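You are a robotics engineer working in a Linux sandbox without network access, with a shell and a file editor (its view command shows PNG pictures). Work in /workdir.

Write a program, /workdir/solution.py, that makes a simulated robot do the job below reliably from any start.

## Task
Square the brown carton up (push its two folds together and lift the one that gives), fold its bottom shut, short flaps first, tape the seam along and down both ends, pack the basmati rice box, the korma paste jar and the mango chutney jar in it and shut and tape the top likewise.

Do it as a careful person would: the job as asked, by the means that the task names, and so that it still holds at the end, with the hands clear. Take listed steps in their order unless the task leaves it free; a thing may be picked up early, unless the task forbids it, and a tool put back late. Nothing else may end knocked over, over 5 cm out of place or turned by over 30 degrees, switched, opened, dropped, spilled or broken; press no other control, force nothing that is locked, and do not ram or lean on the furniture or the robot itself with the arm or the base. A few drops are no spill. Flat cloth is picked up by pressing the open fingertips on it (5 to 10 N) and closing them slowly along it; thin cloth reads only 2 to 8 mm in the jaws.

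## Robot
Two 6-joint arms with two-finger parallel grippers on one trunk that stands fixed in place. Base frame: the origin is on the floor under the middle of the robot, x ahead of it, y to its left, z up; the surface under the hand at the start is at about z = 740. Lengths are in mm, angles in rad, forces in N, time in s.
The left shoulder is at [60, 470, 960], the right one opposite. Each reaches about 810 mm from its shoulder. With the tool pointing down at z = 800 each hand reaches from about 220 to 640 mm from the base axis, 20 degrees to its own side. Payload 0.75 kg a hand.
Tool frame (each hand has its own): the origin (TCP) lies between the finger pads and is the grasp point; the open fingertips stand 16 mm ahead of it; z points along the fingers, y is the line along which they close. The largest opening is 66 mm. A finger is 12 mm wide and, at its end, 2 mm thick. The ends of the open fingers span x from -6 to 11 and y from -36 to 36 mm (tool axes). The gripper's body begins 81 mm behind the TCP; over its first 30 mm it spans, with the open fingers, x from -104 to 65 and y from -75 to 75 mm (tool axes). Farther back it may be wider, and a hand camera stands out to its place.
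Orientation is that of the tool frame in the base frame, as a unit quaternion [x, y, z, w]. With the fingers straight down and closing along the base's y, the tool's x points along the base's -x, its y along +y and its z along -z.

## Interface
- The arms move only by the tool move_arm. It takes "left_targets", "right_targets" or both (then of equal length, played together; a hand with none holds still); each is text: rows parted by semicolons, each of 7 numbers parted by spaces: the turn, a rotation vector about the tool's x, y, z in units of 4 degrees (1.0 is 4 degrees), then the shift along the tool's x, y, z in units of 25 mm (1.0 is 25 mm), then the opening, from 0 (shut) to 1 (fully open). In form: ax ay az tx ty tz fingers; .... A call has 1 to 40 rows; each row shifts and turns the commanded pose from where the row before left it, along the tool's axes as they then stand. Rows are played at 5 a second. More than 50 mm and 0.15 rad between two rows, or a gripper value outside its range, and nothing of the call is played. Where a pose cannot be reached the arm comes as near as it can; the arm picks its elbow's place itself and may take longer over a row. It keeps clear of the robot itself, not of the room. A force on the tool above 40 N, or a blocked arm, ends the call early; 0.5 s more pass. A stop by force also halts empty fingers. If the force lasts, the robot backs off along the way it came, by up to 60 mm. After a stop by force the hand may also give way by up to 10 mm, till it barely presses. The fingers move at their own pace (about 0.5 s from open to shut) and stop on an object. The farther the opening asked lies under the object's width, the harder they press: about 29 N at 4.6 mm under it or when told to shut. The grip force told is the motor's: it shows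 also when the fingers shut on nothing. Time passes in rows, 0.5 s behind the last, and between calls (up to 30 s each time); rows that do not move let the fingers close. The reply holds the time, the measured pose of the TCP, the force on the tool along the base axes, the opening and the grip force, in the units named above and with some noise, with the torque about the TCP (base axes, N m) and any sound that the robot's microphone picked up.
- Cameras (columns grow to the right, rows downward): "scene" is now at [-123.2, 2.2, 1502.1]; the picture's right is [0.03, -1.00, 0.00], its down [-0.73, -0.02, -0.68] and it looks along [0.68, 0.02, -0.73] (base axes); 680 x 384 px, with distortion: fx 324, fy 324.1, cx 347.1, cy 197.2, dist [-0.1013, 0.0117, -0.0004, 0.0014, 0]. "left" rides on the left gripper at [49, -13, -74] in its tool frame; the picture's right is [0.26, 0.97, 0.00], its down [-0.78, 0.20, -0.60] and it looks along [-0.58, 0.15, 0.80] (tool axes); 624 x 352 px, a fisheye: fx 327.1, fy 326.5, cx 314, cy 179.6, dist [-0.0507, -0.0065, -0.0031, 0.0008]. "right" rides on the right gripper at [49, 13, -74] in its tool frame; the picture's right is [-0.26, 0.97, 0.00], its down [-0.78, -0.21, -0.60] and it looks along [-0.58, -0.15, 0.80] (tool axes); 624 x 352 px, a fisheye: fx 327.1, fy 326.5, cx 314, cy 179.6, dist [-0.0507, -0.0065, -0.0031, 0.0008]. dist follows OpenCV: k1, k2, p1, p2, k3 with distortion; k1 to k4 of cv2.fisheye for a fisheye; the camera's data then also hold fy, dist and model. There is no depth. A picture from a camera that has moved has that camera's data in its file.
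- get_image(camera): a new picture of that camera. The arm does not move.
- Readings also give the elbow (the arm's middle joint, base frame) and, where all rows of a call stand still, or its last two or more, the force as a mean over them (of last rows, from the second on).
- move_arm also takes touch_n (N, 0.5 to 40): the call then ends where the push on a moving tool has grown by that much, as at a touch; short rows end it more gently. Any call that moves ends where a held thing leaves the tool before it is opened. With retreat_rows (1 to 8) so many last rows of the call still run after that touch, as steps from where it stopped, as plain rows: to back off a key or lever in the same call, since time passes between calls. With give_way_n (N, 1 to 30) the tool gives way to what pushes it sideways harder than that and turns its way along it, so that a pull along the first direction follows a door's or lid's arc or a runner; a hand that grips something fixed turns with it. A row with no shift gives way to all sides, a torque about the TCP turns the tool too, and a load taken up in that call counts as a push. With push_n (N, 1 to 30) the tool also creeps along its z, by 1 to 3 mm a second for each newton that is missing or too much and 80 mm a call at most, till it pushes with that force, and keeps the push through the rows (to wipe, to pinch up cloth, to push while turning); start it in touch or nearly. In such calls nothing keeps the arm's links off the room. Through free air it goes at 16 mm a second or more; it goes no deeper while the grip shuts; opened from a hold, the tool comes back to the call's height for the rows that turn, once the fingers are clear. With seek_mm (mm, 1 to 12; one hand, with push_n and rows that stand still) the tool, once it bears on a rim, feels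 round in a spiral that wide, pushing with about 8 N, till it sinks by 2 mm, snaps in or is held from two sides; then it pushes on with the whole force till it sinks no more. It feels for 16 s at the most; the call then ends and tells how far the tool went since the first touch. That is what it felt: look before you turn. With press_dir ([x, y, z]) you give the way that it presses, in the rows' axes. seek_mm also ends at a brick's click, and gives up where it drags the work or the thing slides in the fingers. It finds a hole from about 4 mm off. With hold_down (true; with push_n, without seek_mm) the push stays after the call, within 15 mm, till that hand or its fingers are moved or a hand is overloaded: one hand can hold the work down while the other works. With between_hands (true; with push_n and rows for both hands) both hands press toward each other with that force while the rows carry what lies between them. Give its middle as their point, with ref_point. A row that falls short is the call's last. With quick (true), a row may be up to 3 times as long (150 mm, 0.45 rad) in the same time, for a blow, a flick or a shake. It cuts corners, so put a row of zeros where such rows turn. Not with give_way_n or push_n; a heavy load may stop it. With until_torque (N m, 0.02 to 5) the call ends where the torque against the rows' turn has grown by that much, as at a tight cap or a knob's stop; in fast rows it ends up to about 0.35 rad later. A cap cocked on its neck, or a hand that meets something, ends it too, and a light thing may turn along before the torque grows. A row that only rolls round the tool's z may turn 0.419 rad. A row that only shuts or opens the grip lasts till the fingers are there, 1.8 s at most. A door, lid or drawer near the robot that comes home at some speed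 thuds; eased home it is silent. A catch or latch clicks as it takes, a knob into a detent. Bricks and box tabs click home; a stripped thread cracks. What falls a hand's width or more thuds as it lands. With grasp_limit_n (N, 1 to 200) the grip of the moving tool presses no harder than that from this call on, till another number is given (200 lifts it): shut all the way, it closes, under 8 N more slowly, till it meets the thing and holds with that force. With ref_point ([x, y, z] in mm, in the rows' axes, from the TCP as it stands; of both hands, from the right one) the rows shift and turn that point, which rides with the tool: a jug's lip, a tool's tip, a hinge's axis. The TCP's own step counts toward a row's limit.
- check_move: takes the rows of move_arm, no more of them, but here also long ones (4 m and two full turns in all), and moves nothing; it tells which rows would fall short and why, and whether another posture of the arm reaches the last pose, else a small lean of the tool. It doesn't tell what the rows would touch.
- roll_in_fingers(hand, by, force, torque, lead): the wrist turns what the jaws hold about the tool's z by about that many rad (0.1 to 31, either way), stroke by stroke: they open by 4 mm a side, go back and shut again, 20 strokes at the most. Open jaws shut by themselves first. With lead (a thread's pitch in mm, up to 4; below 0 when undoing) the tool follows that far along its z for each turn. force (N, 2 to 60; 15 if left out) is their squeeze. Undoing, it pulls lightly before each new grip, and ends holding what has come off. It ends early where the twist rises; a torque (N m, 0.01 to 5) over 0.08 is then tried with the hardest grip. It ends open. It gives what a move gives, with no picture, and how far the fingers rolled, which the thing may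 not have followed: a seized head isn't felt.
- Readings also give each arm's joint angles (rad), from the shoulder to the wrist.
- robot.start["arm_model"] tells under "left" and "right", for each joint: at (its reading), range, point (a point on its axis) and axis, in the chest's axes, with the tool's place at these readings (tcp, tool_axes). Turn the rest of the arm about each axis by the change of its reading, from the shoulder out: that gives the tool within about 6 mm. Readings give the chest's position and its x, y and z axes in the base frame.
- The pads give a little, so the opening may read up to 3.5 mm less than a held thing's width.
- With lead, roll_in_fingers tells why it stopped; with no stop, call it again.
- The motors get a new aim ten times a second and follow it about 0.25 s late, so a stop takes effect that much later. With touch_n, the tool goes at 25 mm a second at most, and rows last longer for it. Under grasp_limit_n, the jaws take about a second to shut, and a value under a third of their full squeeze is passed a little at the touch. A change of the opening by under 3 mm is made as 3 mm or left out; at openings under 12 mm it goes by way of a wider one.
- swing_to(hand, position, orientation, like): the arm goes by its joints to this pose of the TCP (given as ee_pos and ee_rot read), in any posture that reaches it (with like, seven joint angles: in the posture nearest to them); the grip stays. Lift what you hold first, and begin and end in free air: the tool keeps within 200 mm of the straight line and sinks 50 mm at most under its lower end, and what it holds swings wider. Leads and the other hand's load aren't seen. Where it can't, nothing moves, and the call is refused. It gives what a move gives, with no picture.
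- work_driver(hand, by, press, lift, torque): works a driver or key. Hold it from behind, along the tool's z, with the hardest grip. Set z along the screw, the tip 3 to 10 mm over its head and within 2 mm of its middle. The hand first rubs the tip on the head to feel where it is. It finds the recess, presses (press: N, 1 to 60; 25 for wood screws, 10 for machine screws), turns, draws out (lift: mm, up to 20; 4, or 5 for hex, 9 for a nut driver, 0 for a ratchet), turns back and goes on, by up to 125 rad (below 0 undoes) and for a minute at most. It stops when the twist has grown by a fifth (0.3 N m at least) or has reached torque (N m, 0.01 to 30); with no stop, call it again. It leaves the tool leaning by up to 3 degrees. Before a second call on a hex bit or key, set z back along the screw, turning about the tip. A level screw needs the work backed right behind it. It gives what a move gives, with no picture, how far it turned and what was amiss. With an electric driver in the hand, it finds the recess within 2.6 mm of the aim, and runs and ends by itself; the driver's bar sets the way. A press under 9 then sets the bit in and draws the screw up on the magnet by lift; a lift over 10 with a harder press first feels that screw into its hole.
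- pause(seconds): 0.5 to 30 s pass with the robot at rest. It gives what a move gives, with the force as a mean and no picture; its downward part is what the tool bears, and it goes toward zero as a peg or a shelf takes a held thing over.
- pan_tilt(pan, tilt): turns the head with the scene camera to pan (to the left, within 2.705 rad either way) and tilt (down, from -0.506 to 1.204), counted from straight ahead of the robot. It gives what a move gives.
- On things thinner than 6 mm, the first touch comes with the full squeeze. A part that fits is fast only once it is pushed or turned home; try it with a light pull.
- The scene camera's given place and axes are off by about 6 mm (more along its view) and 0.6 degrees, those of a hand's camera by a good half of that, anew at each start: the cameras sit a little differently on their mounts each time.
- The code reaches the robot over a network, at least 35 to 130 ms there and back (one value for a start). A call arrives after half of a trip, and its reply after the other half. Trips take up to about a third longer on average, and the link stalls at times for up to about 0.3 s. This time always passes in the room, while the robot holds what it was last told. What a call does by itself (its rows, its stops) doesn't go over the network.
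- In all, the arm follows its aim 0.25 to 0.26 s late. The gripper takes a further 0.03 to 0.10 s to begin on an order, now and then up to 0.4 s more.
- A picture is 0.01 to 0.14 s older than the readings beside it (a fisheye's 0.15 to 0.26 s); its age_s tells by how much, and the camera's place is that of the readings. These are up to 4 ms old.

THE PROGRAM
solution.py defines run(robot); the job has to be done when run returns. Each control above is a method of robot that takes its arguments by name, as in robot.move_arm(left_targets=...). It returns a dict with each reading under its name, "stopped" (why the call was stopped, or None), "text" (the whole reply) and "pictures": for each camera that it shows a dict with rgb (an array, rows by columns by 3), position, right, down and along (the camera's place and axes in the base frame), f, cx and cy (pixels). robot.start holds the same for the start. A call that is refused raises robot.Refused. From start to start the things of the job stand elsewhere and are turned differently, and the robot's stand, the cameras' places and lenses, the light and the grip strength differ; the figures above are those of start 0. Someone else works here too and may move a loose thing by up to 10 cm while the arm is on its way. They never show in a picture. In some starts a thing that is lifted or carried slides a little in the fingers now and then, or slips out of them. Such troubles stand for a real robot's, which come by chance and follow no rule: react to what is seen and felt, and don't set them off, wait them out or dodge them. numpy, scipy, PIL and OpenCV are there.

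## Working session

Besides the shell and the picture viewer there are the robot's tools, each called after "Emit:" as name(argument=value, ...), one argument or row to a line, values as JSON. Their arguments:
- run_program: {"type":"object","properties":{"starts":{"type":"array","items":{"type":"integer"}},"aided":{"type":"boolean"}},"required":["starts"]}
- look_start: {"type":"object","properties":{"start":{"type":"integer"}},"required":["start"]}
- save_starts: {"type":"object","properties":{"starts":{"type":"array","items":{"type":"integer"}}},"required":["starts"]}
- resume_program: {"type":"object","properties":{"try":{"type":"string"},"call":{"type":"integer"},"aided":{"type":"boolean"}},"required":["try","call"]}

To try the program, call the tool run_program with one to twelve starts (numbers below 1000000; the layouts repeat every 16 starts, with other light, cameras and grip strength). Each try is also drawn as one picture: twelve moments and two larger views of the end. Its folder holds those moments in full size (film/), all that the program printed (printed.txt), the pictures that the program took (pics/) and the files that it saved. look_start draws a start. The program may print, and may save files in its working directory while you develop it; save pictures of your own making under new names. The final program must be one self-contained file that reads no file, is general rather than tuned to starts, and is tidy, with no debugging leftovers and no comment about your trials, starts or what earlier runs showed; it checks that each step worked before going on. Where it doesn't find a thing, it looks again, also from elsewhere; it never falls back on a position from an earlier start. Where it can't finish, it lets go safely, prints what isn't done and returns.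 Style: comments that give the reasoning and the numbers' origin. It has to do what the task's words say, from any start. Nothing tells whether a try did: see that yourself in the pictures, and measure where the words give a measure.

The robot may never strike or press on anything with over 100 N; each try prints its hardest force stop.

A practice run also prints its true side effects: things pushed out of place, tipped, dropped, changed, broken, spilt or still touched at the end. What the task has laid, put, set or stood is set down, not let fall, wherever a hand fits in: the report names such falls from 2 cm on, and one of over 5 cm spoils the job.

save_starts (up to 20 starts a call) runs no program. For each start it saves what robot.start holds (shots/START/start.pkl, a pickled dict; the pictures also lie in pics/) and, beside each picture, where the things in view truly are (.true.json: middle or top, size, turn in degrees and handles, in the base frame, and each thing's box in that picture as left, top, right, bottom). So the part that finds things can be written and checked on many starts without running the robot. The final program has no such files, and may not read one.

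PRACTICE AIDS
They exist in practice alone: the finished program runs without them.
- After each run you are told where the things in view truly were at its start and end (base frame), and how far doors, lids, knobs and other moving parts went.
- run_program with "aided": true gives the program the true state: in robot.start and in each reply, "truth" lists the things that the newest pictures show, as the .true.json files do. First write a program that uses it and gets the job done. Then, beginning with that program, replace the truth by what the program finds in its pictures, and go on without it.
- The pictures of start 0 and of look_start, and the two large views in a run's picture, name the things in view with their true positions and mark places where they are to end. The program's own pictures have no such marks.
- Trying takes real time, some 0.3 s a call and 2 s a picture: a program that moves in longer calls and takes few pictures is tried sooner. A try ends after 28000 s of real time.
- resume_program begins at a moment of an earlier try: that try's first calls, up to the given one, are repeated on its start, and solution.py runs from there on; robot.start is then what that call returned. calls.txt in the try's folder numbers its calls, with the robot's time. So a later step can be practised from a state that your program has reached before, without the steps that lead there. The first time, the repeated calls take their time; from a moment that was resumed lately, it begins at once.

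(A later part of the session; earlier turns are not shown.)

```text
truly, parts that move: brown carton left bottom flap turns from 90 (shut) to 0 (open) degrees: 0 at the start, 0 to 151.4 on the way, 89.7 at the end; brown carton front bottom flap turns from 90 (shut) to 0 (open) degrees: 0 at the start, 0 to 90.5 on the way, 90 at the end; brown carton left wall turns from 90 (shut) to 0 (open) degrees: 2 at the start, 2 to 135 on the way, 87.4 at the end; brown carton back bottom flap turns from 90 (shut) to 0 (open) degrees: 0 at the start, -2.5 to 90.6 on the way, 90 at the end; brown carton back wall turns from 90 (shut) to 0 (open) degrees: 178 at the start, 45 to 178 on the way, 92.6 at the end; brown carton left top flap turns from 90 (shut) to 0 (open) degrees: 0 at the start, -73 to 109.3 on the way, 90 at the end; brown carton front top flap turns from 90 (shut) to 0 (open) degrees: 0 at the start, -74.2 to 90.3 on the way, 90.3 at the end; brown carton back top flap turns from 90 (shut) to 0 (open) degrees: 0 at the start, -78.5 to 90.4 on the way, 90.2 at the end

start 161: the program ran to its end; ended at 1136 s after 518 calls; force stops 0; side effects: none; picture: runs/171_start161/film.png
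truly, at the start (base frame, mm): brown carton middle [393.0, -140.0, 742.0], turned -100.0 degrees; basmati rice box middle [548.0, 122.0, 773.0], turned -7.0 degrees; brown carton inside top [349.0, -133.0, 818.0], turned -100.0 degrees; korma paste jar middle [419.0, 52.0, 773.0], turned 98.0 degrees; mango chutney jar middle [389.0, 157.0, 773.0], turned 29.0 degrees; lid middle [389.0, 157.0, 802.0], turned 29.0 degrees; lid middle [419.0, 52.0, 802.0], turned 98.0 degrees; brown carton left bottom flap middle [315.0, -92.0, 748.0], turned to 0.0 degrees (shut 90.0, open 0.0); brown carton front bottom flap middle [305.0, -126.0, 742.0], turned to 0.0 degrees (shut 90.0, open 0.0); brown carton back bottom flap middle [280.0, -273.0, 751.0], turned to 0.0 degrees (shut 90.0, open 0.0); brown carton left wall middle [399.0, -106.0, 748.0], turned to 2.0 degrees (shut 90.0, open 0.0); brown carton back wall middle [368.0, -288.0, 751.0], turned to 178.0 degrees (shut 90.0, open 0.0); gold star middle [395.0, 345.0, 777.0], turned -90.0 degrees; brown carton left top flap middle [482.0, -120.0, 748.0], turned to 0.0 degrees (shut 90.0, open 0.0); brown carton front top flap middle [480.0, -155.0, 742.0], turned to 0.0 degrees (shut 90.0, open 0.0); brown carton back top flap middle [455.0, -303.0, 751.0], turned to 0.0 degrees (shut 90.0, open 0.0)
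truly, at the end (base frame, mm): brown carton middle [389.0, 18.0, 792.0], turned -31.0 degrees; wooden bead middle [330.0, 468.0, 752.0], turned 90.0 degrees; wooden bead middle [330.0, 530.0, 752.0], turned 90.0 degrees; wooden bead middle [330.0, 406.0, 752.0], turned 90.0 degrees; wooden bead middle [392.0, 499.0, 752.0], turned 90.0 degrees; wooden bead middle [392.0, 437.0, 752.0], turned 90.0 degrees; red tape gun middle [432.0, -509.0, 769.0], turned 10.0 degrees; gold star middle [395.0, 345.0, 777.0], turned -90.0 degrees; white candle middle [482.0, 463.0, 773.0], turned 90.0 degrees; red candle middle [482.0, 508.0, 773.0], turned 90.0 degrees; white candle middle [482.0, 418.0, 773.0], turned 90.0 degrees; red candle middle [482.0, 373.0, 773.0], turned 90.0 degrees; red candle middle [527.0, 463.0, 773.0], turned 90.0 degrees; red candle middle [527.0, 508.0, 773.0], turned 90.0 degrees; white candle middle [527.0, 418.0, 773.0], turned 90.0 degrees; candle holder middle [505.0, 440.0, 748.0], turned -90.0 degrees
truly, parts that move: brown carton left bottom flap turns from 90 (shut) to 0 (open) degrees: 0 at the start, 0 to 149.5 on the way, 89.7 at the end; brown carton front bottom flap turns from 90 (shut) to 0 (open) degrees: 0 at the start, -2.3 to 90.3 on the way, 90 at the end; brown carton back bottom flap turns from 90 (shut) to 0 (open) degrees: 0 at the start, -3.5 to 90.3 on the way, 90 at the end; brown carton left wall turns from 90 (shut) to 0 (open) degrees: 2 at the start, 2 to 135 on the way, 87.4 at the end; brown carton back wall turns from 90 (shut) to 0 (open) degrees: 178 at the start, 45 to 178 on the way, 92.6 at the end; brown carton left top flap turns from 90 (shut) to 0 (open) degrees: 0 at the start, -73.3 to 109.9 on the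 way, 90 at the end; brown carton front top flap turns from 90 (shut) to 0 (open) degrees: 0 at the start, -71 to 90.3 on the way, 90.3 at the end; brown carton back top flap turns from 90 (shut) to 0 (open) degrees: 0 at the start, -80.1 to 90.4 on the way, 90.2 at the end

start 162: the program ran to its end; ended at 765 s after 396 calls; force stops 0; side effects: none; picture: runs/171_start162/film.png
truly, at the start (base frame, mm): brown carton middle [401.0, -248.0, 742.0], turned -102.0 degrees; basmati rice box middle [400.0, 43.0, 773.0], turned 103.0 degrees; brown carton inside top [357.0, -239.0, 818.0], turned -102.0 degrees; korma paste jar middle [312.0, 194.0, 773.0], turned 125.0 degrees; mango chutney jar middle [545.0, 93.0, 773.0], turned -130.0 degrees; lid middle [312.0, 194.0, 802.0], turned 125.0 degrees; lid middle [545.0, 93.0, 802.0], turned -130.0 degrees; gold star middle [395.0, 245.0, 777.0], turned -90.0 degrees; brown carton left bottom flap middle [325.0, -196.0, 748.0], turned to 0.0 degrees (shut 90.0, open 0.0); brown carton left wall middle [408.0, -214.0, 748.0], turned to 2.0 degrees (shut 90.0, open 0.0); brown carton front bottom flap middle [314.0, -229.0, 742.0], turned to 0.0 degrees (shut 90.0, open 0.0); red candle middle [482.0, 273.0, 773.0], turned 90.0 degrees; brown carton left top flap middle [491.0, -232.0, 748.0], turned to 0.0 degrees (shut 90.0, open 0.0); wooden bead middle [330.0, 306.0, 752.0], turned 90.0 degrees; brown carton front top flap middle [487.0, -267.0, 742.0], turned to 0.0 degrees (shut 90.0, open 0.0); white candle middle [527.0, 273.0, 773.0], turned 90.0 degrees
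truly, at the end (base frame, mm): brown carton middle [484.0, 65.0, 895.0], turned -41.0 degrees; basmati rice box middle [518.0, 179.0, 773.0], turned 179.0 degrees; brown carton inside top [514.0, 99.0, 819.0], turned -41.0 degrees; korma paste jar middle [312.0, 194.0, 773.0], turned 125.0 degrees; mango chutney jar middle [266.0, 134.0, 773.0], turned -153.0 degrees; wooden bead middle [330.0, 430.0, 752.0], turned 90.0 degrees; wooden bead middle [330.0, 368.0, 752.0], turned 90.0 degrees; wooden bead middle [392.0, 399.0, 752.0], turned 90.0 degrees; red candle middle [482.0, 408.0, 773.0], turned 90.0 degrees; wooden bead middle [392.0, 337.0, 752.0], turned 90.0 degrees; wooden bead middle [330.0, 306.0, 752.0], turned 90.0 degrees; white candle middle [482.0, 363.0, 773.0], turned 90.0 degrees; red tree stand middle [435.0, 610.0, 855.0], turned -90.0 degrees; red candle middle [527.0, 408.0, 773.0], turned 90.0 degrees; white candle middle [482.0, 318.0, 773.0], turned 90.0 degrees; red tape gun middle [463.0, -616.0, 769.0], turned 9.0 degrees
truly, parts that move: brown carton left bottom flap turns from 90 (shut) to 0 (open) degrees: 0 at the start, -0.4 to 150.2 on the way, 90.9 at the end; brown carton left wall turns from 90 (shut) to 0 (open) degrees: 2 at the start, 2 to 135 on the way, 88.8 at the end; brown carton front bottom flap turns from 90 (shut) to 0 (open) degrees: 0 at the start, -2.4 to 90.5 on the way, 90.3 at the end; brown carton left top flap turns from 90 (shut) to 0 (open) degrees: 0 at the start, -38.8 to 0 on the way, -15.2 at the end; brown carton front top flap turns from 90 (shut) to 0 (open) degrees: 0 at the start, -2.5 to 26.9 on the way, 4.6 at the end; brown carton back bottom flap turns from 90 (shut) to 0 (open) degrees: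 0 at the start, -2.6 to 90.6 on the way, 90.4 at the end; brown carton back wall turns from 90 (shut) to 0 (open) degrees: 178 at the start, 45 to 178 on the way, 91.2 at the end; brown carton back top flap turns from 90 (shut) to 0 (open) degrees: 0 at the start, -0.8 to 5.6 on the way, 1 at the end
```

```bash
cd /workdir && ./st 171 | cut -c1-420
```

```text
## 171_start149 1:calibrate 2:room 3:room 4:room 5:fetch 6:fetch 7:open_up 8:stand_up 9:short 10:long 11:tape 12:g 13:ok 14:tip_over 15:set_upright 16:splay 17:pack 18:pack 19:pack 20:top 21:tape 22:g 23:ok done 
   [121] carton EYE-OFF [  52.  -181.5] 75.8
## 171_start152 1:calibrate 2:room 3:room 4:room 5:fetch 6:fetch 7:fetch 8:open_up 9:stand_up 10:short 11:long 12:tape 13:g 14:ok 15:tip_over 16:set_upright 17:splay 18:pack 19:right_good 20:pack 21:pack 22:pack 23:top 24:tape 25:g 26:ok done 
!! [349] the rice box is not under the hand :: good_under_hand:1170 < pick:1419 < pack:1606
## 171_start153 1:calibrate 2:room 3:room 4:fetch 5:room 6:fetch 7:fetch 8:open_up 9:stand_up 10:short 11:long 12:long 13:long 14:long 15:long 16:long 17:long 18:long 19:long 
!! [211] row 13 (left hand):  40 N :: fold_short_bottom:1906
!! [221] row 14 (left hand): the arm was blocked :: fold_long_bottom:1921
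   [227] carton EYE-OFF [-413.9   99.7] -42.3
!! [227] the right hand cannot reach [694. 111. 908.] :: within_reach:196 < fingers_at:210 < <lambda>:2223 < both:1241 < poses:2223 < take_by_the_ends
   [233] carton EYE-OFF [-529.9  -55.4] -46.8
!! [233] the right hand cannot reach [870. 116. 908.] :: within_reach:196 < fingers_at:210 < <lambda>:2223 < both:1241 < poses:2223 < take_by_the_ends
   [239] carton EYE-OFF [-529.7  -55.2] -46.5
!! [239] the right hand cannot reach [870. 117. 908.] :: within_reach:196 < fingers_at:210 < <lambda>:2223 < both:1241 < poses:2223 < take_by_the_ends
!! [245] the right hand cannot reach [872. 117. 908.] :: within_reach:196 < fingers_at:210 < <lambda>:2223 < both:1241 < poses:2223 < take_by_the_ends
!! [251] the right hand cannot reach [871. 116. 908.] :: within_reach:196 < fingers_at:210 < <lambda>:2223 < both:1241 < poses:2223 < take_by_the_ends
!! [257] the right hand cannot reach [870. 117. 908.] :: within_reach:196 < fingers_at:210 < <lambda>:2223 < both:1241 < poses:2223 < take_by_the_ends
!! [263] the right hand cannot reach [871. 117. 908.] :: within_reach:196 < fingers_at:210 < <lambda>:2223 < both:1241 < poses:2223 < take_by_the_ends
!! END [269] GiveUp('too many tries at fold long bottom') :: count:1366 < count:2427
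## 171_start154 1:calibrate 2:room 3:fetch 4:open_up 5:fetch 6:open_up 7:stand_up 8:short 9:long 10:tape 11:g 12:ok 13:tip_over 14:set_upright 15:splay 16:pack 17:pack 18:pack 19:top 20:tape 21:g 22:ok done 
   [95] carton_by_hands EYE-OFF [-8.8 -1.2] 0.4
## 171_start155 1:calibrate 2:room 3:room 4:fetch 5:open_up 6:stand_up 7:short 8:long 9:tape 10:g 11:ok 12:tip_over 13:set_upright 14:splay 15:pack 16:pack 17:pack 18:top 19:tape 20:g 21:ok done 
## 171_start156 1:calibrate 2:room 3:room 4:fetch 5:open_up 6:stand_up 7:short 8:long 9:tape 10:g 11:ok 12:tip_over 13:set_upright 14:splay 15:pack 16:pack 17:pack 18:top 19:tape 20:g 21:ok done 
## 171_start157 1:calibrate 2:room 3:fetch 4:open_up 5:stand_up 6:short 7:long 8:tape 9:g 10:ok 11:tip_over 12:set_upright 13:splay 14:pack 15:pack 16:pack 17:top 18:tape 19:g 20:ok done 
   [4] carton EYE-OFF [-11.2  10.9] -0.7
## 171_start158 1:calibrate 2:room 3:room 4:room 5:fetch 6:open_up 7:stand_up 8:short 9:long 10:tape 11:g 12:ok 13:tip_over 14:set_upright 15:splay 16:pack 17:pack 18:pack 19:top 20:tape 21:g 22:ok done 
## 171_start159 1:calibrate 2:room 3:room 4:room 5:fetch 6:fetch 7:open_up 8:stand_up 9:short 10:long 11:tape 12:g 13:ok 14:tip_over 15:set_upright 16:splay 17:pack 18:pack 19:pack 20:top 21:tape 22:g 23:ok done 
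## 171_start160 1:calibrate 2:room 3:room 4:room 5:fetch 6:fetch 7:open_up 8:stand_up 9:short 10:long 11:tape 12:g 13:ok 14:tip_over 15:set_upright 16:splay 17:pack 18:pack 19:pack 20:top 21:tape 22:g 23:ok done 
## 171_start161 1:calibrate 2:room 3:room 4:room 5:fetch 6:fetch 7:open_up 8:stand_up 9:short 10:long 11:tape 12:g 13:ok 14:tip_over 15:set_upright 16:splay 17:pack 18:pack 19:pack 20:top 21:tape 22:g 23:ok done 
   [286] carton EYE-OFF [-11.6   3.1] -0.1
## 171_start162 1:calibrate 2:room 3:right_good 4:room 5:room 6:fetch 7:fetch 8:open_up 9:stand_up 10:short 11:long 12:tape 13:g 14:ok 15:tip_over 16:set_upright 17:set_upright 18:set_upright 19:set_upright 20:set_upright 21:set_upright 22:set_upright 23:set_upright 24:set_upright 
   [4] carton EYE-OFF [ -5.6 -12.7] -0.2
!! [45] the rice box is not under the hand :: good_under_hand:1170 < pick:1419 < make_room:1582
!! [304] the right hand cannot reach [ 403.  -18. 1005.] :: within_reach:196 < pose:2268 < set_upright:2280
!! [316] the right hand cannot reach [ 408.  -12. 1005.] :: within_reach:196 < pose:2268 < set_upright:2280
!! [328] the right hand cannot reach [ 412.   -8. 1005.] :: within_reach:196 < pose:2268 < set_upright:2280
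!! [340] the right hand cannot reach [ 416.   -4. 1005.] :: within_reach:196 < pose:2268 < set_upright:2280
!! [352] the right hand cannot reach [ 420.   -0. 1005.] :: within_reach:196 < pose:2268 < set_upright:2280
!! [364] the right hand cannot reach [ 425.    4. 1005.] :: within_reach:196 < pose:2268 < set_upright:2280
!! [376] the right hand cannot reach [ 428.    8. 1005.] :: within_reach:196 < pose:2268 < set_upright:2280
!! [388] the right hand cannot reach [ 432.   12. 1005.] :: within_reach:196 < pose:2268 < set_upright:2280
!! END [395] GiveUp('too many tries at set upright') :: count:1366 < count:2427
```

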